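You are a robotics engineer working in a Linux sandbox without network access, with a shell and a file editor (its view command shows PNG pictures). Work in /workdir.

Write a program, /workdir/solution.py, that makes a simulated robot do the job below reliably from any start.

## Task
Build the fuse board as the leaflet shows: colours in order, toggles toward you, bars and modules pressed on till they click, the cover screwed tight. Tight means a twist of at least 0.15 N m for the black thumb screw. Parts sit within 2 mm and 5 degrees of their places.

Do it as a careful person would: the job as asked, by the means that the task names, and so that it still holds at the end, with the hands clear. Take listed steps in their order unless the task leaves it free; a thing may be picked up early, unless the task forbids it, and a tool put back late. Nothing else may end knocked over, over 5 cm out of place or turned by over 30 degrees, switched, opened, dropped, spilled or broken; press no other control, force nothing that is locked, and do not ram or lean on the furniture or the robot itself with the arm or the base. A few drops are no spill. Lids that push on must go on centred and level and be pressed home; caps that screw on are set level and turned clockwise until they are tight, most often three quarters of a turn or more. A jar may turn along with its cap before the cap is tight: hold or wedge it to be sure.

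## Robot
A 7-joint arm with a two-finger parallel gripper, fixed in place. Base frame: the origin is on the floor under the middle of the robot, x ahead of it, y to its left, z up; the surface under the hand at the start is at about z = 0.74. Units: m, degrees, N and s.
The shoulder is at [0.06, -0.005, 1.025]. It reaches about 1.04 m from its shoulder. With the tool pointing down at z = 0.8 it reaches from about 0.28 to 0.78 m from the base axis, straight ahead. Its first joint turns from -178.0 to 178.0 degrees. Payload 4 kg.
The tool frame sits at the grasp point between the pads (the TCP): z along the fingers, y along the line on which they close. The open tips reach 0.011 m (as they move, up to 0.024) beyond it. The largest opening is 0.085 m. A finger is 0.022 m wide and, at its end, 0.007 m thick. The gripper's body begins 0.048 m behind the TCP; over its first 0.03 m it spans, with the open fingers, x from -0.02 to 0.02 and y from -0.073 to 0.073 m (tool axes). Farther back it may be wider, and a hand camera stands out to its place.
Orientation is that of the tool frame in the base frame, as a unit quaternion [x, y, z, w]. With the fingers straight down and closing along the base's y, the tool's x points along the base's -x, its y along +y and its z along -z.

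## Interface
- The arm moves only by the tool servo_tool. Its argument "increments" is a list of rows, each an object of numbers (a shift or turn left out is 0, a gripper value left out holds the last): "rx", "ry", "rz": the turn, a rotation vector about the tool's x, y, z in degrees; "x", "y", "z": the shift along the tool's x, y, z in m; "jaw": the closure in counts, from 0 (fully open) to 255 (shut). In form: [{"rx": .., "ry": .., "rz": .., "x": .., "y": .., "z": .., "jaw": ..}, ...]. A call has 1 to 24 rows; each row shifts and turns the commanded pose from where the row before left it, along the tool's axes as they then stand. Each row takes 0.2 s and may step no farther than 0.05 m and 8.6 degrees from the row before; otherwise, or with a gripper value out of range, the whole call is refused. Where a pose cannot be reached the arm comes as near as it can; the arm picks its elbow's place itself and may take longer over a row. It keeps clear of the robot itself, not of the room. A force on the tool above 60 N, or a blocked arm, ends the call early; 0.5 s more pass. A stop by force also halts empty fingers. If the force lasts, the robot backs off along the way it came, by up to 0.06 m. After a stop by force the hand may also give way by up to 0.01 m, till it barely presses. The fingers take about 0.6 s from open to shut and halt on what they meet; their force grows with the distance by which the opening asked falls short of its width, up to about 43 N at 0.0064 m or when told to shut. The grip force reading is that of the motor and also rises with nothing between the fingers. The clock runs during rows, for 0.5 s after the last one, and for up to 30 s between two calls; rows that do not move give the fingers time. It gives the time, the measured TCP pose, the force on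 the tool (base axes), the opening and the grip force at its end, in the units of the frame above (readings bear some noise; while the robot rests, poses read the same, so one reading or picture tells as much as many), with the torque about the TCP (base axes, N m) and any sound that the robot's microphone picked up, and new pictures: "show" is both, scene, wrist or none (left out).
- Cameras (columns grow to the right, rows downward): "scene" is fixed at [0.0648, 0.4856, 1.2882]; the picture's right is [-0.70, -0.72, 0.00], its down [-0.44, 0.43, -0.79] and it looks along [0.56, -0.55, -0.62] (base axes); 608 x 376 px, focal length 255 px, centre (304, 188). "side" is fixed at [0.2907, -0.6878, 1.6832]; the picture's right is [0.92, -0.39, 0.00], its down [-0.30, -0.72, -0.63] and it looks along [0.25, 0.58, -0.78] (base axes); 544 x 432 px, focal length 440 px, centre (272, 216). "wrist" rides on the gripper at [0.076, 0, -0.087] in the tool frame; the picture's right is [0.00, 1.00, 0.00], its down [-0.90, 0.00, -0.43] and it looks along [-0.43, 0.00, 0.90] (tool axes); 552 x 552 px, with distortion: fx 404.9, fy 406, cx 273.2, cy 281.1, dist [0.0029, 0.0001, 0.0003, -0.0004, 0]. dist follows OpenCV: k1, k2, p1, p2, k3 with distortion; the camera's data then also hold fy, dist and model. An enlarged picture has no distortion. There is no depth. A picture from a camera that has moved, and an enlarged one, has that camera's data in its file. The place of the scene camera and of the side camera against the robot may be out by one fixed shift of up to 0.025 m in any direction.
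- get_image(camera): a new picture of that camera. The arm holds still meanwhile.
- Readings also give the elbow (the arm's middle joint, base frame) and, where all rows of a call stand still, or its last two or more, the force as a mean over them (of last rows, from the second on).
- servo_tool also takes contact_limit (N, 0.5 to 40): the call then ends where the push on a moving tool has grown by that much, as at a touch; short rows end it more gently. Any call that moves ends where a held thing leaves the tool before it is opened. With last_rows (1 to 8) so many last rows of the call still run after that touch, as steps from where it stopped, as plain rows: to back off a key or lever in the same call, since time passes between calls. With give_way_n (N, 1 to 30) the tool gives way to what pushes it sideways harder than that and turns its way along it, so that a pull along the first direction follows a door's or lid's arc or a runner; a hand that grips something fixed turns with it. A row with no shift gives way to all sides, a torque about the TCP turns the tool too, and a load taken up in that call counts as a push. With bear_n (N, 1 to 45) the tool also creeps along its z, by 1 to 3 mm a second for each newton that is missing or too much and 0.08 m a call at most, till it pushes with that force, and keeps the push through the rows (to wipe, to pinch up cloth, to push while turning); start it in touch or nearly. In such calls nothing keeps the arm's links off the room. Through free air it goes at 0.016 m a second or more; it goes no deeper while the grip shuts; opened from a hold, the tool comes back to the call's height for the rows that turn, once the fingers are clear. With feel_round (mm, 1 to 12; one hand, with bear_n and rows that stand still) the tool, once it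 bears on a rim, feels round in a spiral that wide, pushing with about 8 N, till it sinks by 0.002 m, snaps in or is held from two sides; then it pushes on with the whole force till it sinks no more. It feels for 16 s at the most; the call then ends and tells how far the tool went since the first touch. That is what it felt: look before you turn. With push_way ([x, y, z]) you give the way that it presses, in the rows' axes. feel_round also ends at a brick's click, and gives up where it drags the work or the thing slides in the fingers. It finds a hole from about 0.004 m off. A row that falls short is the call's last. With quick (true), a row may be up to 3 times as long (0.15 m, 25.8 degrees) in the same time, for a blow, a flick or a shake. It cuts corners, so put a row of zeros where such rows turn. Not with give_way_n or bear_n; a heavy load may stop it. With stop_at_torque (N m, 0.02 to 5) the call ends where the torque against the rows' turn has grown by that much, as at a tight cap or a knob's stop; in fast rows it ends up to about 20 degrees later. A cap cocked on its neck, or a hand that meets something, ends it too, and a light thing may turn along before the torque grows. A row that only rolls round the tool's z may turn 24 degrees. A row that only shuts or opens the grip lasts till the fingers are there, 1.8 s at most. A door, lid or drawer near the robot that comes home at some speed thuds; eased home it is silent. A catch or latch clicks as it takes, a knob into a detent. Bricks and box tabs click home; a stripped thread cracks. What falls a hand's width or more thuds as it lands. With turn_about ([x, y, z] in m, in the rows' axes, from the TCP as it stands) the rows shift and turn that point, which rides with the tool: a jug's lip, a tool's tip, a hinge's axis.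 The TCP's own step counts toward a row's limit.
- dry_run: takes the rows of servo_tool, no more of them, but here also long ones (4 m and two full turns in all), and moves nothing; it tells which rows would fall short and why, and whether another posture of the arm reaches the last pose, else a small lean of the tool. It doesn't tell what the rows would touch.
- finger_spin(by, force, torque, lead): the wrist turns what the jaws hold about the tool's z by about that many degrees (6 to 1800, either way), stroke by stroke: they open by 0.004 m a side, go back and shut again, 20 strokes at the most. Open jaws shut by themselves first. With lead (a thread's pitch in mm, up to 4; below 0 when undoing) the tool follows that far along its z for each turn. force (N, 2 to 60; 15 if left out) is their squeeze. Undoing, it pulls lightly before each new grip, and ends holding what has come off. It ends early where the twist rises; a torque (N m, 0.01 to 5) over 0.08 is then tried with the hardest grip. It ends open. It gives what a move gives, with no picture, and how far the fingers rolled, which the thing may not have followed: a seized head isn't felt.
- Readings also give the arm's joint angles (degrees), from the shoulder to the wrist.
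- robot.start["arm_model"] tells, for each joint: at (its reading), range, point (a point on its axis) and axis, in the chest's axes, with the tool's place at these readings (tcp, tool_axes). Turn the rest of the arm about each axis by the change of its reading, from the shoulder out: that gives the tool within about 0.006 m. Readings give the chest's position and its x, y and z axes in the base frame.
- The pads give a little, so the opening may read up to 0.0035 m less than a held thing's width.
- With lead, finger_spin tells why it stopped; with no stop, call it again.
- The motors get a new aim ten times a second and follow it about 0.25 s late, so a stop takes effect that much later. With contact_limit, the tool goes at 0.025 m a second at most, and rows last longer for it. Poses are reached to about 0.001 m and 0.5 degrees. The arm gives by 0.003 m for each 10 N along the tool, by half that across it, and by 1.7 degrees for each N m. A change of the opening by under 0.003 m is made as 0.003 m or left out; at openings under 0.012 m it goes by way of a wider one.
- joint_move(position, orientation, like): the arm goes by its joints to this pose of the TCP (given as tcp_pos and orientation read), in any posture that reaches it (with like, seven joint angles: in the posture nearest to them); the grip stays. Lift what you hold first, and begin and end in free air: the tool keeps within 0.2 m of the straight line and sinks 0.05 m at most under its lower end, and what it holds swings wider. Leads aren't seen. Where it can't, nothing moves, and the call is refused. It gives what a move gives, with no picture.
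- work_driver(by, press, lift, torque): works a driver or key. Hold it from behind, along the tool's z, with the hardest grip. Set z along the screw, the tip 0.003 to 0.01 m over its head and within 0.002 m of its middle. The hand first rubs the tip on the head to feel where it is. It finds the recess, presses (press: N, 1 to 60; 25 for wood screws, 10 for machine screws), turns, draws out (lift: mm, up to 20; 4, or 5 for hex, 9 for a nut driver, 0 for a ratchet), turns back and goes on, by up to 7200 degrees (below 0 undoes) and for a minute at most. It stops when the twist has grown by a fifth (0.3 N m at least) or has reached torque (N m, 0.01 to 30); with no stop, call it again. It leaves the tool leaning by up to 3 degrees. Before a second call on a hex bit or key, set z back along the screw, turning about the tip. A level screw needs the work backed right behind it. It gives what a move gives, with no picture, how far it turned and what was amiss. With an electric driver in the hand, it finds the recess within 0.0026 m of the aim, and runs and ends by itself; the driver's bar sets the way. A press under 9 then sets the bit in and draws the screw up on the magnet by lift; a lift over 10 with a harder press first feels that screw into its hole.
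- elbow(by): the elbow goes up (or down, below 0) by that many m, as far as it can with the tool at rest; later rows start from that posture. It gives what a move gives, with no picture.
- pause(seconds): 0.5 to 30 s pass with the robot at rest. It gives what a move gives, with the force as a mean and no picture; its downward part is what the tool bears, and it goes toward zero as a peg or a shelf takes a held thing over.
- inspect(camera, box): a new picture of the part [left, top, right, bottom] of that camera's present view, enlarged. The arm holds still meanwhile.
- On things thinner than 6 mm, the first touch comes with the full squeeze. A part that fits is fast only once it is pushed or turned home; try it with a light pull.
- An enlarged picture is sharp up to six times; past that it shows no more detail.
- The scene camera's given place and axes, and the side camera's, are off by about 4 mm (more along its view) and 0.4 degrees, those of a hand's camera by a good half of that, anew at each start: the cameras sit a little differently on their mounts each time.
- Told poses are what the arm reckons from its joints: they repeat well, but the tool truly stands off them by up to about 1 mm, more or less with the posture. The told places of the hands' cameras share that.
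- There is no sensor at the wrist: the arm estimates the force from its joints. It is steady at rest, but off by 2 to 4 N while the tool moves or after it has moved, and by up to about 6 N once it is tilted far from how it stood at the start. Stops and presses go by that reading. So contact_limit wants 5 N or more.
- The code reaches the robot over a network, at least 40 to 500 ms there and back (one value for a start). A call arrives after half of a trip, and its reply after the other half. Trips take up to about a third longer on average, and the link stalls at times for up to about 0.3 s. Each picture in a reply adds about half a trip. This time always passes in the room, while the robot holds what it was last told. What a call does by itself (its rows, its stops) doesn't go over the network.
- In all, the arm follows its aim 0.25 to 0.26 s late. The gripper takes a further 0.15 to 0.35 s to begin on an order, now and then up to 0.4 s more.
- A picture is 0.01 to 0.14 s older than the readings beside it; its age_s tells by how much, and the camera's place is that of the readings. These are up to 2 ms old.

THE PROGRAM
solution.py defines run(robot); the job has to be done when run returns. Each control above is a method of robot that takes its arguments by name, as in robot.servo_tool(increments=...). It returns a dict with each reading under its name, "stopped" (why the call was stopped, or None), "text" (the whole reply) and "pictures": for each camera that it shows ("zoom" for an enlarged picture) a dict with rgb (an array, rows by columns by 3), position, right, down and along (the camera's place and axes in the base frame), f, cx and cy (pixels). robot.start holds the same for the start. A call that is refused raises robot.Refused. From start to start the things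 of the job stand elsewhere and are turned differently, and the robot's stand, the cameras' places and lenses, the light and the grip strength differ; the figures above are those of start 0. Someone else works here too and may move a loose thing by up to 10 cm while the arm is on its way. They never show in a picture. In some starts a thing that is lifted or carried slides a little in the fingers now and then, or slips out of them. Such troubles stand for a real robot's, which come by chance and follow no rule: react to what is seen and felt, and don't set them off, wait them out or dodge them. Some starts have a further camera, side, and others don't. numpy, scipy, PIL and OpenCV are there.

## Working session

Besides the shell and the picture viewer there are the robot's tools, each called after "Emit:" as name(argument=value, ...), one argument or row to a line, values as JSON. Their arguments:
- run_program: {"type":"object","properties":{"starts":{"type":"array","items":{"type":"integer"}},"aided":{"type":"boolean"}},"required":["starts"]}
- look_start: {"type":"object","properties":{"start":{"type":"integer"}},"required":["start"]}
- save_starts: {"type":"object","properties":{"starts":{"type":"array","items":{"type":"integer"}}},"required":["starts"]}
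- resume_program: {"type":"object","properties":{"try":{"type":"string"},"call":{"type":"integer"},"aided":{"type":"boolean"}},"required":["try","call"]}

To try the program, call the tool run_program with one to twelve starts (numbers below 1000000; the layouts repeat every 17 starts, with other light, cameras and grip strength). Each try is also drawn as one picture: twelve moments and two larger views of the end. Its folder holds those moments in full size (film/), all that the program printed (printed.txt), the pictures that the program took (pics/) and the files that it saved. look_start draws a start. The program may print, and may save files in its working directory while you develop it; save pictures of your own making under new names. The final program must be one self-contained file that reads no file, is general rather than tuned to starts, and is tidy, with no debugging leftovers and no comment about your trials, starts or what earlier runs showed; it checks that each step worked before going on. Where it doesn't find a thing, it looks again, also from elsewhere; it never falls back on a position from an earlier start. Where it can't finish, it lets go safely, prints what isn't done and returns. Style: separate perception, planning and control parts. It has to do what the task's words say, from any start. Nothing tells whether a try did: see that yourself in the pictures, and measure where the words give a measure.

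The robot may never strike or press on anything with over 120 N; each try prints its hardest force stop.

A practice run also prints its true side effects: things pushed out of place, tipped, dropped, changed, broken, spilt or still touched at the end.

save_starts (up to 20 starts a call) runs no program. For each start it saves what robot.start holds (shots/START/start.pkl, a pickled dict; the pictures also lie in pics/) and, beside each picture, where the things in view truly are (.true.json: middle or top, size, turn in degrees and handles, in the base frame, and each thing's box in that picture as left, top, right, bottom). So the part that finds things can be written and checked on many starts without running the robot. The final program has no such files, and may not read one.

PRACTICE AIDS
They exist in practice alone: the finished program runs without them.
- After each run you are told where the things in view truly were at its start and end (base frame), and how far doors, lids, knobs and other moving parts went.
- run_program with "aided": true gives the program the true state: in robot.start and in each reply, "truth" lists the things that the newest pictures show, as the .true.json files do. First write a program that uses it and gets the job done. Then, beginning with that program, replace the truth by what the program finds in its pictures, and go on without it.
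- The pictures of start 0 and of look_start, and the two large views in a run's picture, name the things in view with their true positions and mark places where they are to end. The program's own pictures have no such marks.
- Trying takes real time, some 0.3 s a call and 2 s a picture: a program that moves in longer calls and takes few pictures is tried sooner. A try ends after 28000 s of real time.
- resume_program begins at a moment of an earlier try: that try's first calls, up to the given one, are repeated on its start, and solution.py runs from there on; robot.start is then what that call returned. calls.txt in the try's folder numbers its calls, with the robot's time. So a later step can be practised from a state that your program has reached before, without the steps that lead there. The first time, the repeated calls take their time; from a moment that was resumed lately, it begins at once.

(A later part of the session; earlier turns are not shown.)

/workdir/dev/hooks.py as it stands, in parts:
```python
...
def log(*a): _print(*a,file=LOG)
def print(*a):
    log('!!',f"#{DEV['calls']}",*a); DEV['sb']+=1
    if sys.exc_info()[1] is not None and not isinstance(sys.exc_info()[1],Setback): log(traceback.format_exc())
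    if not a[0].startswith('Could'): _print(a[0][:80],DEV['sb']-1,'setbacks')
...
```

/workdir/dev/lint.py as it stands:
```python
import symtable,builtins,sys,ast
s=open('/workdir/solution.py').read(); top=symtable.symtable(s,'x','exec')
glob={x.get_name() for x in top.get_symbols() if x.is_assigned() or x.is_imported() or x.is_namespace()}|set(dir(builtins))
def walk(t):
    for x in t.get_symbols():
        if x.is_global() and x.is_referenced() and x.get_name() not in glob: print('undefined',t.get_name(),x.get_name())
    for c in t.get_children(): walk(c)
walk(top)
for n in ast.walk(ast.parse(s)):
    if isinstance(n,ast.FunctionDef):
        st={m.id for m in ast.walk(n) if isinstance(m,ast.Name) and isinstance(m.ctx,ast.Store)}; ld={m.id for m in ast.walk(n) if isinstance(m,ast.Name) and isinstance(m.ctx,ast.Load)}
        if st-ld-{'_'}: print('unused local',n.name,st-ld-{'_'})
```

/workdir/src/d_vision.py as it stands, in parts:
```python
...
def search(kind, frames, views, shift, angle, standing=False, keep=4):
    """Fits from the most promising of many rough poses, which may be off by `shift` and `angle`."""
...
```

```bash
cd /workdir; awk '/#769 /,/== 20/' runs/025_start88/log.txt | cut -c1-190 | head -90
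```

```text
   #769 1405s se24  [ 457.7 -117.4  882.2] e2.9/0.3  F [ 0.5 -0.5  2.2] w29.9 q[-27  26 -14 107   8  47   9]  
   #770 1407s se3  [ 458.7 -117.3  858.5] e2.0/0.3  F [-0.1 -1.   3.2] w29.9 q[-27  29 -14 108   9  43   8]  
   #771 1407s se1  [ 460.  -118.8  859.7] e0.9/0.3  F [-0.3  1.   2.5] w29.9 q[-27  29 -14 108   9  43   8]  
 hold 772 [ 0.2 -0.  -0.2  0.  -0.2 -0. ] sup0.78 agr0.69
 adjust [0.1 0.3 0.1 0.2] gain0.64 err0.5
 line_up lean1 sight0.31 agr0.44 sup0.54 case [ 520.9 -109.3  -90. ] doubt0.4
   #773 1410s se1 cont=8.0 [ 460.2 -118.9  856.6] e1.1/0.2 rel[ 0.6 -0.2 18.2] F [-0.2 -0.5  2.6] w29.9   
   #774 1410s se1 cont=8.0 [ 460.5 -118.1  853.7] e0.7/0.1 rel[-0.2  0.1 15.3] F [ 1.8 -0.7  2.2] w29.9   
   #775 1411s se1 cont=8.0 [ 460.6 -117.9  850.8] e0.4/0.1 rel[-0.4  0.2 12.4] F [0.3 1.5 1.1] w29.9   
   #776 1412s se1 cont=8.0 [ 460.1 -118.7  848.1] e1.1/0.3 rel[ 0.4 -0.3  9.7] F [-1.3  1.8  2.2] w29.9   
   #777 1413s se5 cont=7 [ 460.1 -118.6  840.7] e7.7/0.2 rel[ 0.3 -0.3  2.3] F [-1.  -0.5  3. ] w29.9  TOUCH 
   #778 1414s se1  [ 460.4 -118.7  840.6] e1.9/0.0 rel[ 0.4 -0.   2.2] F [-1.7  0.8  7.5] w29.9 q[-26  31 -13 109  10  40   7]  
   #779 1415s se1  [ 460.5 -118.7  840.5] e3.8/0.0 rel[0.4 0.1 2.1] F [-3.2  1.3 12. ] w29.9 q[-26  31 -13 109  10  40   7]  
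   #780 1416s se1  [ 460.6 -118.8  840.5] e5.8/0.1 rel[0.5 0.2 2.1] F [-4.2  1.4 16.1] w29.9 q[-26  31 -13 109  10  40   7]  
   #781 1417s se1  [ 460.6 -118.7  840.4] e7.7/0.3 rel[0.4 0.2 2. ] F [-4.6 -0.2 19.8] w29.9 q[-26  31 -13 109  10  40   7]  
   #782 1417s se1  [ 460.6 -118.8  840.3] e9.6/0.5 rel[0.5 0.2 1.9] F [-5.7  1.8 24.1] w29.9 q[-26  31 -13 110  10  40   7]  
   #783 1419s se5 bear=2 [ 460.4 -118.6  841.8] e1.5/0.5 rel[ 0.3 -0.   3.4] F [-0.6 -1.2  1.8] w29.9   
   #784 1420s se3 bear=2 [ 460.4 -118.6  841.9] e0.1/0.0 rel[ 0.3 -0.   3.5] F [-0.5 -1.2  2. ] w29.9   
   #785 1422s se4  [ 460.4 -118.4  859.2] e0.4/0.2 rel[ 0.1 -0.  20.8] F [-0.4 -0.3 -0.2] w29.9 q[-26  29 -13 108   9  44   8]  
   #786 1423s se4  [ 460.3 -118.5  859.2] e0.4/0.1 rel[ 0.2 -0.1 20.8] F [-0.3 -0.5 -0.2] w29.9 q[-26  29 -13 108   9  44   8]  
 hold 787 [ 0.2 -0.  -0.2  0.1 -0.6 -0.1] sup0.79 agr0.62
 adjust [0.2 0.2 0.1 0. ] gain0.68 err0.5
 line_up lean1 sight0.31 agr0.43 sup0.53 case [ 521.  -109.4  -90. ] doubt0.4
   #788 1424s se1 cont=8.0 [ 460.2 -116.7  856.5] e0.7/0.3 rel[-1.7 -0.1 18.3] F [-0.1 -1.4  2.8] w29.9   
   #789 1425s se1 cont=8.0 [ 459.9 -117.6  853.3] e0.7/0.5 rel[-0.8 -0.4 15.1] F [0.  0.3 3.1] w29.9   
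   #790 1426s se1 cont=8.0 [ 460.3 -118.3  850.7] e0.8/0.1 rel[-0.1 -0.  12.5] F [-1.2 -0.6  2.3] w29.9   
   #791 1426s se1 cont=8.0 [ 460.3 -116.4  847.4] e1.0/0.2 rel[-2.  -0.   9.2] F [-2.3 -1.1  2. ] w29.9   
   #792 1428s se5 cont=7 [ 460.7 -116.5  847.1] e13.9/0.2 rel[-1.9  0.4  8.9] F [-0.1  0.2  2.7] w29.9  TOUCH 
   #793 1429s se5 cont=11 [ 460.4 -118.5  840.1] e7.2/0.1 rel[0.1 0.1 1.9] F [-1.  -3.8  5.4] w29.9  TOUCH 
   #794 1430s se1  [ 460.4 -118.5  840. ] e1.9/0.1 rel[0.1 0.1 1.8] F [-2.4 -5.   9.1] w29.9 q[-26  31 -12 110  10  39   7]  
   #795 1431s se1  [ 460.5 -118.5  839.9] e3.8/0.1 rel[0.1 0.2 1.7] F [-3.5 -5.  13.4] w29.9 q[-26  31 -12 110  10  39   7]  
   #796 1432s se1  [ 460.5 -118.5  839.8] e5.7/0.1 rel[0.1 0.2 1.6] F [-4.7 -4.6 17.7] w29.9 q[-26  31 -12 110  10  39   7]  
   #797 1432s se1  [ 460.5 -118.5  839.7] e7.6/0.3 rel[0.1 0.2 1.5] F [-4.3 -4.8 21.1] w29.9 q[-26  31 -12 110  10  39   7]  
   #798 1433s se1  [ 460.5 -118.6  839.5] e9.4/0.3 rel[0.2 0.2 1.3] F [-6.8 -4.  25.6] w29.9 q[-25  31 -12 110  10  39   7]  
   #799 1435s se5 bear=2 [ 460.4 -118.3  841. ] e1.5/0.3 rel[-0.1  0.1  2.8] F [-1.3 -4.3  2.8] w29.9   
   #800 1436s se1  [ 460.4 -118.4  840.7] e0.3/0.0 rel[-0.   0.1  2.5] F [-0.4  0.   3. ] w46.0 q[-25  31 -12 110  10  40   7]  
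   #801 1438s se4  [ 459.2 -116.8  878.1] e2.5/0.6 rel[-1.6 -1.1 39.9] F [-1.4 -0.7  3.9] w46.0 q[-27  26 -14 108   8  46   9]  
 glance 802 False sight0.88 agr0.62 sup0.79 sight0.31 agr0.43 sup0.53
   #803 1441s se11  [ 428.2 -168.6  912.5] e0.9/0.4 rel[ 50.2 -32.1  74.3] F [2.7 1.3 2.3] w84.9 q[-67  30 -26 108 -25  53  40]  
   #805 1445s se19  [430.4 -72.9 915.3] e0.9/0.3 rel[-45.5 -30.   77.1] F [0.2 0.3 3.1] w84.9 q[ -1  13 -12 128  50  37 -16]  
 refine comb [804, 806] [ 466.4 -118.4  806.1  -90.     0.    -0. ] -> [ 466.1 -118.7  807.4  -90.1    0.    -0.1] sight2.0 agr0.81 new0.77 sup0.86 mk1.00
 glance 806 False sight0.31 agr0.43 sup0.53 sight2.00 agr0.81 sup0.86
   #807 1448s se12  [ 464.  -118.4  865.6] e1.2/0.4 rel[-0.   3.7 27.4] F [1.  2.4 0.3] w0.0 q[-28  29 -16 106  10  46   6]  
   #808 1451s se9 cont=7 [ 463.9 -118.3  851.5] e10.0/0.3 rel[-0.1  3.6 13.3] F [-0.8  0.9  2.4] w0.0  TOUCH 
   #809 1453s se8 bear=36 [ 464.4 -118.6  850.4] e1.2/0.2 rel[ 0.2  4.1 12.2] F [-9.4  4.1 35. ] w0.0   {'heard': 'snap'}
   #810 1454s se3 bear=2 [ 464.5 -118.8  851.5] e1.1/0.3 rel[ 0.4  4.2 13.3] F [1.  2.1 2.1] w0.0   
   #811 1455s se1  [ 464.5 -118.8  851.6] e0.1/0.0 rel[ 0.4  4.2 13.4] F [0.9 2.  2.1] w0.0 q[-28  31 -16 107  12  44   5]  
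   #812 1456s se4  [ 463.9 -118.8  887. ] e0.9/0.1 rel[ 0.4  3.6 48.8] F [1.6 2.2 0.1] w0.0 q[-29  27 -17 105  10  50   7]  
   #813 1459s se11  [ 427.1 -168.3  914.1] e0.6/0.1 rel[ 49.9 -33.2  75.9] F [1.  2.9 2.2] w85.1 q[-69  31 -29 108 -23  52  38]  
   #815 1464s se19  [429.  -73.  917.4] e0.7/0.2 rel[-45.4 -31.4  79.2] F [-0.2  0.   3.5] w85.1 q[ -4  14 -16 128  51  38 -17]  
 refine comb [814, 816] [ 466.1 -118.7  807.4  -90.1    0.    -0.1] -> [ 466.1 -118.8  806.   -90.4    0.1   -0.3] sight2.0 agr0.82 new0.78 sup0.79 mk1.00
 glance 816 True sight2.00 agr0.82 sup0.79 sight0.81 agr0.61 sup0.53
== 20 fit the cover call 816 t 1463.5 cpu 93 pics 202
```

```bash
cd /workdir; awk '/#667 /,/== 20/' runs/025_start99/log.txt | cut -c1-190 | head -60; cat src/b_parts.py | sed -n 150,269p
```

```text
    def gap(self, a, b):
        distance = gap(a, b, self.shape.middle)[0]
        return distance, angle_between(a[:3, 2], b[:3, 2]) if self.round else gap(self.nearest(a, b), b)[1]


class Thing:
    """One thing on the table, with its last known pose and the doubt about that, in metres.

    Once it has a seat, it moves with the seat's base, and its `place` is its pose on that."""

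    def __init__(self, kind, frame=None):
        self.kind, self.shape, self.place = kind, kind.shape, frame
        self.seat = self.last_seen = None
        self.doubt = 2 * MM

    @property
    def frame(self):
        base = np.eye(4) if self.seat is None else self.seat.base.frame
        return None if base is None or self.place is None else base @ self.place

    @frame.setter
    def frame(self, frame):
        self.place = frame if self.seat is None else inverse(self.seat.base.frame) @ frame

    @property
    def middle(self):
        return carry(self.frame, self.shape.middle)

    @property
    def boxes(self):
        return self.shape.boxes.at(self.frame)

    def adjust(self, frame, about, error):
        """Moves the thing along the table toward a measured pose, as far as the error of that merits."""
        gain = self.doubt ** 2 / (self.doubt ** 2 + error ** 2)
        step = twist(inverse(about) @ frame @ inverse(self.frame) @ about) * (1, 1, 0, 0, 0, 1)
        self.frame = squared(about @ untwist(gain * step) @ inverse(about) @ self.frame)
        self.doubt *= math.sqrt(1 - gain)

    def settle(self, seat, place):
        self.seat, self.place = seat, place

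    def lose(self):
        self.last_seen = self.middle
        self.seat = self.place = None


CASE = Kind("case", case_shape())
COVER = Kind("cover", cover_shape())
MODULE_TRAY = Kind("module tray", module_tray_shape())
COVER_TRAY = Kind("cover tray", cover_tray_shape())
LEAFLET = Kind("leaflet", leaflet_shape())
ONE_POLE, TWO_POLE, BAR = module_shape(1), module_shape(2), bar_shape()
BARS = [Kind(colour + " bar", BAR, colour, symmetry=2) for colour in ("blue", "green")]
MODULES = [Kind("red isolator", TWO_POLE, "red"), Kind("teal leakage module", TWO_POLE, "teal")] + [
    Kind(colour + " breaker", ONE_POLE, colour) for colour in ("black", "yellow", "blue", "orange", "purple", "green")]
BLANK = Kind("blank", Shape(housing(8.8, 27, "grey", (1.45, 1.45))), symmetry=2)
ENTRY = Kind("cable entry", entry_shape(), symmetry=2)
COMB = Kind("comb", comb_shape(), symmetry=2)
SCREW = Kind("thumb screw", screw_shape(), symmetry=24)
SPOT = Kind("spot", Shape([block(125, 125, (0, 60), "anything")], 0.1))


@functools.lru_cache(maxsize=2)
def assembly(base, *parts):
    """A thing and the parts seated in it, as one kind."""
    solids = list(base.shape.solids)
    for part in parts:
        solids += [Solid(carry(part.place, s.corners) / MM, part.kind.colour if s.colour == "own" else s.colour,
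                         s.paint) for s in part.shape.solids]
    return Kind(base.kind.name, Shape(solids, base.shape.spacing)) if parts else base.kind


class Seat:
    """Where a part belongs on another thing, and how it goes in.

    Its heights over home are given in mm: the part passes other things from `depth` on, has to be
    well aimed from `gate` on, and slides freely to below `catch`. There a push of `force` clicks it
    home, or its thread keeps it standing `proud`. `upright` is how much it matters that the hand stands straight."""

    def __init__(self, base, kind, place, depth, catch, gate=None, force=0, proud=0, upright=0.5):
        self.base, self.kind, self.place, self.force, self.upright = base, kind, shift_mm(*place), force, upright
        self.depth, self.gate, self.catch, self.proud = depth * MM, (gate or depth) * MM, catch * MM, proud * MM
        self.in_row = kind in MODULES or kind is BLANK

    @property
    def frame(self):
        return self.base.frame @ self.place

    def holds(self, place):
        """Whether a part at this pose on the base sits right. A screw only has to stand in its hole."""
        offset = (place - self.place)[:3, 3]
        if self.kind is SCREW:
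            return np.linalg.norm(offset[:2]) < 2.2 * MM and offset[2] < self.catch + MM
        distance, angle = self.kind.gap(place, self.place)
        return distance < 2 * MM and angle < 5

    def twins(self):
        """The poses in which the part looks right here, in the frame of the base."""
        return [self.place @ twin for twin in self.kind.symmetries[::3 if self.kind.round else 1]]


def leaflet_seats(case):
    """The seats in the case, in the leaflet's order."""
    seats = [Seat(case, kind, (x, 49, 33), 8, 4.8, force=26) for kind, x in zip(BARS, (-56, 56))]
    seats += [Seat(case, ENTRY, (x, 82.5, 27.8), 26.2, 3.5, upright=4) for x in NOTCH_X]
    left = -108
    for kind in MODULES + [BLANK] * 2:
        width = PITCH * (2 if kind.shape is TWO_POLE else 1)
        seats.append(Seat(case, kind, (left + width / 2, RAIL_Y, 24.5), 70, 8.5, gate=7, force=28, upright=6))
        left += width
    seats += [Seat(case, COMB, (9, RAIL_Y - 32.7, 66.5), 8.5, 4.5, force=24, upright=6),
              Seat(case, COVER, (0, 0, WALL_Z), 48, 3, gate=7)]
    return seats + [Seat(case, SCREW, (s * POST_X, RAIL_Y, WALL_Z + 36.6), 13.3, 8.2, proud=5, upright=1.5)
                    for s in SIDES]


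def comb_stand(module_tray):
    """The slot in the tray that holds the comb upright."""
    return Seat(module_tray, COMB, (-56, -86, 18), 7, 4)
```

```bash
cd /workdir; python - <<'EOF'
import glob,re
for kind in ('comb','bar'):
  out=[]
  for f in sorted(glob.glob('/workdir/runs/02[2345]_start*/log.txt')):
    on=False; prev=None; seq=[]
    for l in open(f):
        if l.startswith('=='): on=kind in l
        if on:
            m=re.search(r'se1  .*rel\[(.*?)\] F \[(.*?)\] w([\d.]+)',l)
            if m and float(m[3])>5:
                fz=float(m[2].split()[2])
                if 'snap' in l: seq.append(f'{prev}*{fz:.0f}')
                prev=round(fz)
            elif 'bear=2 ' in l and prev and prev>22 and not (seq and seq[-1].endswith(str(prev))): seq.append(f'no{prev}'); prev=None
            elif 'snap' in l: seq.append('top*' if 'w0.0' in l else 'x*')
            else: prev=None
    out.append(f[14:26][9:]+':'+','.join(seq))
  print(kind,' '.join(out))
EOF
```

```text
comb 53/: 68/:21*25 70/:20*22 71/:19*20 72/:16*17 73/:21*22 77/:20*20 81/:20*23 82/:20*22 83/:19*22 84/:23*23 86/:22*23 90/:22*25 91/:20*23 92/:19*24 93/:no27 94/:16*17 95/:19*22 96/:20*24 97/:top* 98/:19*22 100:18*22 101:22*25 102:18*22 103:18*20 108:17*21 110:24*26 87/:20*20 88/:no24,no26,top* 89/: 99/:no25,23*26
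bar 53/:top* 68/:22*22,22*23 70/:22*25,top* 71/:18*22,17*18 72/:19*22,21*25 73/:20*21,top* 77/:top*,18*18 81/:20*20,no23,top* 82/:18*18,20*21 83/:23*24,23*23 84/:25*26,22*24 86/:22*27,20*21 90/:26*27,22*24 91/:22*24,22*23 92/:24*27,21*22 93/:23*25,21*23 94/:top*,22*23 95/:24*26,21*23 96/:22*24,22*23 97/:25*29,22*21 98/:19*23,21*24 100:no26,24*27,24*28 101:22*26,22*24 102:21*24,24*24 103:24*24,22*25 108:top*,24*25 110:23*26,21*23 87/:23*25,22*24 88/:26*28,no24,top* 89/:20*22,22*23 99/:23*24,24*26
```

```bash
cd /workdir; grep -B14 -A14 '^!! #766' runs/025_start99/log.txt | cut -c1-200; for k in 87 88 99 100 101 102 103 108 110; do echo "$k: $(grep -c 'torque asked' runs/025_start$k/log.txt) $(grep 'refine thumb' runs/025_start$k/log.txt | tail -4 | sed 's/.*-> \[//; s/\].*//' | awk '{printf "%s ", $3}')"; done
```

```text
   #752 1341s se5 bear=2 [492.8 -34.  864.4] e0.0/0.0 rel[ 0.  -1.   5.2] F [-0.4 -2.4  3.2] w24.3   
   #753 1342s se1  [494.1 -33.6 864.8] e1.4/0.0 rel[-0.3  0.3  5.6] F [ 1.5 -0.2  2. ] w41.0 q[-28  34 -33 103  22  50  75]  
   #754 1343s se4  [493.4 -34.3 900.2] e1.2/0.0 rel[ 0.4 -0.4 41. ] F [ 1.8 -0.4  0.8] w41.0 q[-29  31 -35 100  19  55  78]  
 holds True [-0.1  0.2  5.5  0.1 -0.8  0.6]
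 glance 755 True sight1.00 agr0.76 sup0.58 sight0.41 agr0.53 sup0.57
== 22 fit the thumb screw call 755 t 1343.3 cpu 93 pics 178
   #756 1348s se19  [481.4 302.3 839.7] e1.7/0.2  F [ 1.  -0.2  3.4] w85.1 q[ 27  47 -30  84  39  66  51]  
   #758 1353s se20  [493.9 273.9 836.1] e1.7/0.1  F [ 2.9 -0.4  1.9] w85.1 q[ 11  50 -23  76   1  67   1]  
   #760 1359s se23  [486.  268.9 835.7] e1.4/0.4  F [3.4 1.4 1.3] w85.1 q[ 10  38  -7 105 -42  38 -74]  
 refine thumb screw [757, 759, 761] [ 482.5  296.1  752.8 -124.6   -0.4   -1. ] -> None
   #762 1362s se10  [447.6 315.9 830.5] e1.3/0.3  F [ 1.  -1.1  1. ] w85.1 q[  84   42   46  113  -19   19 -131]  
   #764 1368s se24  [478.8 331.  831.6] e1.7/0.4  F [0.3 0.1 1.4] w85.1 q[ 50  62   8  52  10  92 -21]  
   #765 1369s se3  [481.  333.1 831.7] e1.4/0.4  F [-0.2  1.1  2.4] w85.1 q[ 49  65   6  45  11  99 -11]  
 refine thumb screw [757, 759, 761, 763, 766] [ 482.5  296.1  752.8 -124.6   -0.4   -1. ] -> None
!! #766 Could not fit the thumb screw yet: it is not where it was.
   #767 1372s se9  [481.  333.5 887.2] e0.9/0.4  F [0.7 0.1 1.5] w85.1 q[ 49  62   6  41  12 105  -9]  
   #768 1374s se6  [505.4 375.2 959.4] e1.6/0.2  F [ 1.2 -0.1  0.8] w85.1 q[ 48  54   4  40   9 100 -10]  
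   #770 1378s se17  [499.4 206.3 955.9] e0.8/0.1  F [2.1 1.1 1.4] w85.1 q[ 11  24   1  98 -30  55 -10]  
   #772 1384s se24  [390.3 323.2 936.1] e1.6/0.2  F [-0.2  0.7  2.6] w85.1 q[ 53  22  -8 107  36  49  16]  
   #773 1386s se6  [363.5 342.4 932.2] e1.8/0.1  F [ 1.4 -1.6  2.1] w85.1 q[ 61  26 -11 107  47  55  23]  
 review [769, 771, 774] [('thumb screw', array([ 544. ,  357.5,  757.7,   22.2,   -2.1, -178.8]))]
   #775 1391s se15  [526.8 346.3 838.1] e1.4/0.2  F [0.1 0.9 2.2] w85.1 q[ 35  42 -14  90  36  42  56]  
   #777 1396s se21  [556.1 334.5 837.1] e1.2/0.2  F [ 1.3 -2.8  2.3] w85.1 q[ 21  60 -11  52  -8  80   5]  
   #779 1401s se23  [545.8 330.3 836.4] e1.2/0.4  F [ 2.3 -0.9  0.9] w85.1 q[ 23  44   6  90 -47  46 -77]  
 refine thumb screw [776, 778, 780] [ 544.   357.5  757.7   22.2   -2.1 -178.8] -> [ 543.9  357.8  758.2   -2.6    0.  -179.8] sight3.0 agr0.86 new0.59 sup0.57 mk1.00
 pick thumb screw [  0.   14.9  -7.7 -90.   45.    0. ] w25 c1.8 lean45
   #781 1409s se24  [543.2 319.9 836.6] e1.0/0.2  F [2.7 0.8 2.2] w41.4 q[-13  56 -44  97 -14  25  62]  
   #782 1412s se10  [542.2 318.2 789.4] e1.1/0.5  F [1.3 2.9 2. ] w41.4 q[-17  65 -50  98  -1  19  82]  
 last_look 783 False sight1.00 agr0.62 sup0.36
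87: 2 835.8 830.8 835.8 831.3 
88: 2 834.3 829.6 834.9 829.5 
99: 2 836.3 831. 836.3 830.6 
100: 2 835.2 830.5 835.5 830.4 
101: 2 833.5 828.8 833.8 828.8 
102: 2 833.9 829.6 833.9 829.2 
103: 2 835.1 831. 836.1 830.6 
108: 2 835.7 830.1 835.5 830. 
110: 2 835.7 830. 835.3 830. 
```

```bash
cd /workdir; awk '/== 23 /,/== 24/' runs/025_start101/log.txt | cut -c1-210 | (head -30; echo ...; tail -28)
```

```text
== 23 tighten the thumb screw call 797 t 1409.0 cpu 94 pics 188
   #798 1413s se14  [507.9  44.9 922.8] e1.7/0.5  F [-0.7 -2.5 -1.5] w84.8 q[  5  36   6  82  -8  77 -37]  
   #800 1418s se21  [471.   56.8 918.2] e1.0/0.1  F [ 0.5 -1.2  0.5] w84.8 q[ 19  21  -6 112  33  49   7]  
 refine thumb screw [799, 801] [498.1  43.  834.4  -0.2   0.    0.7] -> [498.3  42.6 833.5  -5.4  -0.   -0.2] sight1.9 agr0.84 new0.50 sup0.64 mk1.00
   #802 1421s se13  [498.7  41.1 884.1] e1.8/0.5  F [-0.7 -1.7 -0.5] w32.4 q[-13  31 -27 101  18  52  80]  
   #803 1423s se4 cont=12 [498.3  41.5 867.8] e1.6/0.1  F [-1.  -1.4 -0.7] w32.4   
   #804 1424s se2  [498.8  41.3 864.2] e1.6/0.1  F [-1.  -1.9 -0.9] w32.4 q[-12  33 -26 102  19  49  79]  
   #805 1425s se1  [499.2  41.4 864.2] e1.6/0.2  F [ 1.7 -1.9 -0.7] w24.8 q[-12  33 -26 102  19  49  79]  
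   #806 1427s se4 stop=0.4 [497.   42.3 864.2] e1.6/0.4  F [-3.5 -1.   0.9] w24.8   
   #807 1428s se1  [498.7  41.8 863.9] e1.4/0.4  F [-0.4 -1.3 -0.3] w32.8 q[ 26  32  30 104 -20  49  43]  
   #808 1430s se4  [498.3  40.8 863.7] e2.2/0.2  F [-0.2 -1.6 -0.8] w32.8 q[-12  33 -26 102  19  49  79]  
   #809 1430s se1  [498.3  41.1 864. ] e1.7/0.3  F [ 1.6 -1.  -0.4] w32.8 q[-12  33 -26 102  19  49  79]  
   #810 1432s se1  [499.2  41.3 864.1] e1.7/0.3  F [ 3.1 -2.4 -0.3] w24.8 q[-12  33 -26 102  19  49  79]  
   #811 1433s se4 stop=0.4 [497.1  42.4 863.9] e1.5/0.5  F [-3.2 -0.5 -1. ] w24.8   
   #812 1435s se1  [497.1  42.4 863.9] e1.5/0.5  F [-0.3 -1.8 -1.5] w32.8 q[ 26  32  30 104 -20  50  43]  
   #813 1436s se4  [498.8  41.4 864.2] e1.4/0.4  F [-0.6 -2.5 -0.9] w32.8 q[-12  33 -26 102  19  49  79]  
   #814 1437s se1  [498.6  41.5 863.9] e1.4/0.5  F [-0.6 -2.1 -1. ] w32.8 q[-12  33 -26 102  19  49  79]  
   #815 1438s se1  [499.   41.6 864. ] e1.4/0.5  F [ 1.3 -2.3  1.2] w24.8 q[-12  33 -26 102  19  49  79]  
   #816 1440s se4 stop=0.4 [497.1  42.5 864. ] e1.4/0.4  F [-1.8 -1.   0.1] w24.8   
   #817 1441s se1  [498.4  41.9 863.4] e1.5/0.4  F [-0.5 -2.   1. ] w32.8 q[ 26  32  30 104 -21  49  44]  
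   #818 1442s se4  [499.2  41.5 864.3] e1.4/0.4  F [-1.2 -2.7 -0.9] w32.8 q[-13  33 -26 102  19  49  79]  
   #819 1443s se1  [498.7  41.7 863.8] e1.2/0.3  F [-1.6 -2.4 -0.2] w32.8 q[-13  33 -26 102  19  49  79]  
   #820 1444s se1  [498.9  41.8 863.8] e1.2/0.4  F [-1.4 -2.4 -0.4] w24.8 q[-13  33 -26 102  19  48  79]  
   #821 1446s se4 stop=0.4 [497.2  42.7 863.5] e1.5/0.3  F [-1.2 -0.4 -1.5] w24.8   
   #822 1447s se1  [498.8  41.9 863.6] e1.2/0.5  F [ 0.1 -3.4 -0.9] w32.8 q[ 26  32  30 104 -20  50  43]  
   #823 1449s se4  [499.   42.1 863.5] e1.3/0.4  F [ 0.2 -1.4 -1.2] w32.8 q[-12  33 -26 102  19  49  79]  
   #824 1449s se1  [498.8  42.  863.2] e1.4/0.2  F [ 0.3 -1.3 -0.5] w32.8 q[-12  33 -26 102  19  49  79]  
   #825 1451s se1  [499.1  42.1 863.3] e1.4/0.2  F [ 0.6  1.1 -0.2] w24.5 q[-12  33 -26 102  19  49  79]  
   #826 1452s se4 stop=0.4 [497.2  42.5 863.3] e1.6/0.4  F [-1.2  0.4 -0.4] w24.5   
   #827 1453s se1  [498.1  41.5 863.2] e1.6/0.4  F [-0.6 -2.4 -0.7] w32.8 q[ 26  32  30 104 -21  49  44]  
...
   #939 1596s se1  [498.6  41.3 859.2] e2.0/0.3  F [ 0.  -1.4 -1.1] w32.8 q[-12  34 -26 103  20  48  78]  
   #940 1597s se1  [498.9  41.1 859. ] e2.4/0.2  F [ 1.2 -0.9 -1.1] w24.8 q[-12  34 -26 103  19  48  79]  
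   #941 1598s se4 stop=0.4 [496.7  42.2 858.8] e2.5/0.1  F [-3.5 -1.5  1.2] w24.8   
   #942 1599s se1  [498.7  41.8 858.8] e2.1/0.3  F [-0.5 -2.5  0.4] w32.8 q[ 26  33  30 104 -21  49  44]  
   #943 1601s se4  [499.2  41.9 858.9] e2.1/0.4  F [-1.1 -2.1 -1.3] w32.8 q[-12  34 -26 103  20  48  79]  
   #944 1602s se1  [498.9  41.9 858.5] e2.2/0.2  F [-0.3 -2.1 -1. ] w32.8 q[-12  34 -26 102  19  48  79]  
   #945 1603s se1  [499.1  42.  858.6] e2.1/0.3  F [-0.4 -1.5 -0.8] w24.8 q[-12  34 -26 103  19  48  79]  
   #946 1604s se4 stop=0.4 [497.1  42.4 858.8] e2.1/0.6  F [-2.2 -0.6 -1.8] w24.8   
   #947 1606s se1  [498.   41.5 858.6] e2.2/0.6  F [-1.3 -1.1 -1.2] w32.8 q[ 26  32  30 104 -21  48  43]  
   #948 1607s se4  [498.9  41.8 858.8] e2.0/0.1  F [-0.8 -1.1 -0.4] w32.8 q[-12  34 -26 103  19  48  79]  
   #949 1608s se1  [498.6  41.7 858.5] e2.0/0.4  F [-1.2 -1.2 -0.1] w32.8 q[-12  34 -26 103  19  48  79]  
   #950 1609s se1  [498.8  41.8 858.6] e1.9/0.4  F [-0.9 -1.6 -0.1] w24.5 q[-12  34 -26 103  19  48  79]  
   #951 1611s se4 stop=0.4 [497.3  42.6 858.5] e2.1/0.1  F [-5.   0.7  1.4] w24.5   
   #952 1613s se1  [497.3  42.6 858.5] e2.1/0.1  F [-1.2 -1.7 -0.1] w32.8 q[ 26  33  30 104 -21  49  44]  
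   #953 1614s se4  [498.7  41.2 858.3] e2.4/0.4  F [-1.1 -2.2 -0.2] w32.8 q[-12  34 -26 103  20  48  78]  
   #954 1615s se1  [498.5  41.3 858.2] e2.5/0.4  F [-1.  -2.3  0. ] w32.8 q[-12  34 -26 103  20  48  78]  
   #955 1617s se1  [499.2  41.4 858.5] e2.3/0.4  F [-0.2 -1.7 -0.9] w24.8 q[-13  34 -27 102  20  48  78]  
   #956 1618s se4 stop=0.4 [497.2  41.4 858.3] e2.6/26.3  F [-0.3 -3.8 -0.7] w24.5  TORQUE 
   #957 1620s se1  [497.2  41.4 858.3] e0.0/0.8  F [-0.3 -1.4 -0.7] w32.8 q[ 11  30   9 104  -7  46  58]  
   #958 1621s se2  [497.6  41.6 858.6] e0.5/0.8  F [-0.9 -1.3 -0.2] w32.8 q[-12  33 -26 103  18  48  80]  
   #959 1622s se1  [499.1  43.7 860.6] e1.4/0.8  F [ 0.2 -1.5 -1.2] w32.8 q[-12  34 -26 102  18  48  80]  
   #960 1633s fi0 by=70.0 forc=20 torq=0.33 lead=0.8 [498.6  43.7 860.6] e1.2/5.3  F [-1.3 -2.1 -1.8] w37.3 q[-11  33 -24 102  17  48  75] STOP:the twist at the wrist rose to the torque asked for {'fingers roll
   #961 1634s se1  [498.6  43.8 860.6] e0.1/0.0  F [-1.2 -2.1 -1.8] w32.4 q[-11  33 -24 102  17  48  75]  
   #962 1636s se4  [498.5  43.3 896. ] e0.6/0.0  F [-1.4 -1.7 -1.4] w32.4 q[-12  30 -25 100  15  54  77]  
   #963 1638s se6  [502.2  48.4 918.9] e0.5/0.2  F [ 0.5 -2.4 -0.7] w84.8 q[  3  31 -19  94  25  66  62]  
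   #965 1642s se20  [497.   14.7 914.7] e0.2/0.2  F [-0.1 -2.1 -1. ] w84.8 q[-14  34  -6  89 -13  70  16]  
 refine thumb screw [964, 966] [498.3  42.6 828.9 -90.2   0.   -0. ] -> [497.4  43.6 828.8 -95.5   0.1  -0.3] sight1.9 agr0.85 new0.53 sup0.62 mk1.00
== 24 tighten the thumb screw call 966 t 1642.3 cpu 96 pics 192
```

```bash
cd /workdir; sed -n 1,40p src/a_geometry.py; cat mk.sh; ./mk.sh; python dev/lint.py; df -h /workdir | tail -1; free -m
```

```text
"""Builds a fuse board: finds the parts with the hand's camera, fits them in the leaflet's order, screws the cover on.

The file runs from geometry and the kit's shapes, through perception and planning, to control and the job itself."""

import collections
import contextlib
import functools
import itertools
import math

import cv2
import numpy as np
from scipy import linalg, ndimage
from scipy.spatial import ConvexHull
from scipy.spatial.transform import Rotation

MM = 0.001
X, Y, Z = np.eye(3)
TABLE_Z = 0.74


# ======================================================================================
# Geometry: poses are 4 x 4 matrices, shapes are unions of convex solids
# ======================================================================================

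def pose(position=(0, 0, 0), rotation=None):
    out = np.eye(4)
    out[:3, 3] = position
    if rotation is not None:
        out[:3, :3] = rotation
    return out


def turn(axis, degrees):
    return Rotation.from_rotvec(np.asarray(axis, float) * math.radians(degrees)).as_matrix()


def turned(axis, degrees):
    return pose(rotation=turn(axis, degrees))

#!/bin/bash
# dev build: mk.sh [extra files]; final build: mk.sh final
cd /workdir
if [ "$1" = final ]; then cat src/*.py > solution.py; else cat src/*.py dev/hooks.py "$@" > solution.py; fi
python -m pyflakes solution.py 2>/dev/null | grep -v -e redefinition -e "imported but unused" | head; python -m py_compile solution.py
/dev/vda        252G   10G   72G  13% /
               total        used        free      shared  buff/cache   available
Mem:            3984         423        3355          13         479        3561
Swap:              0           0           0
```

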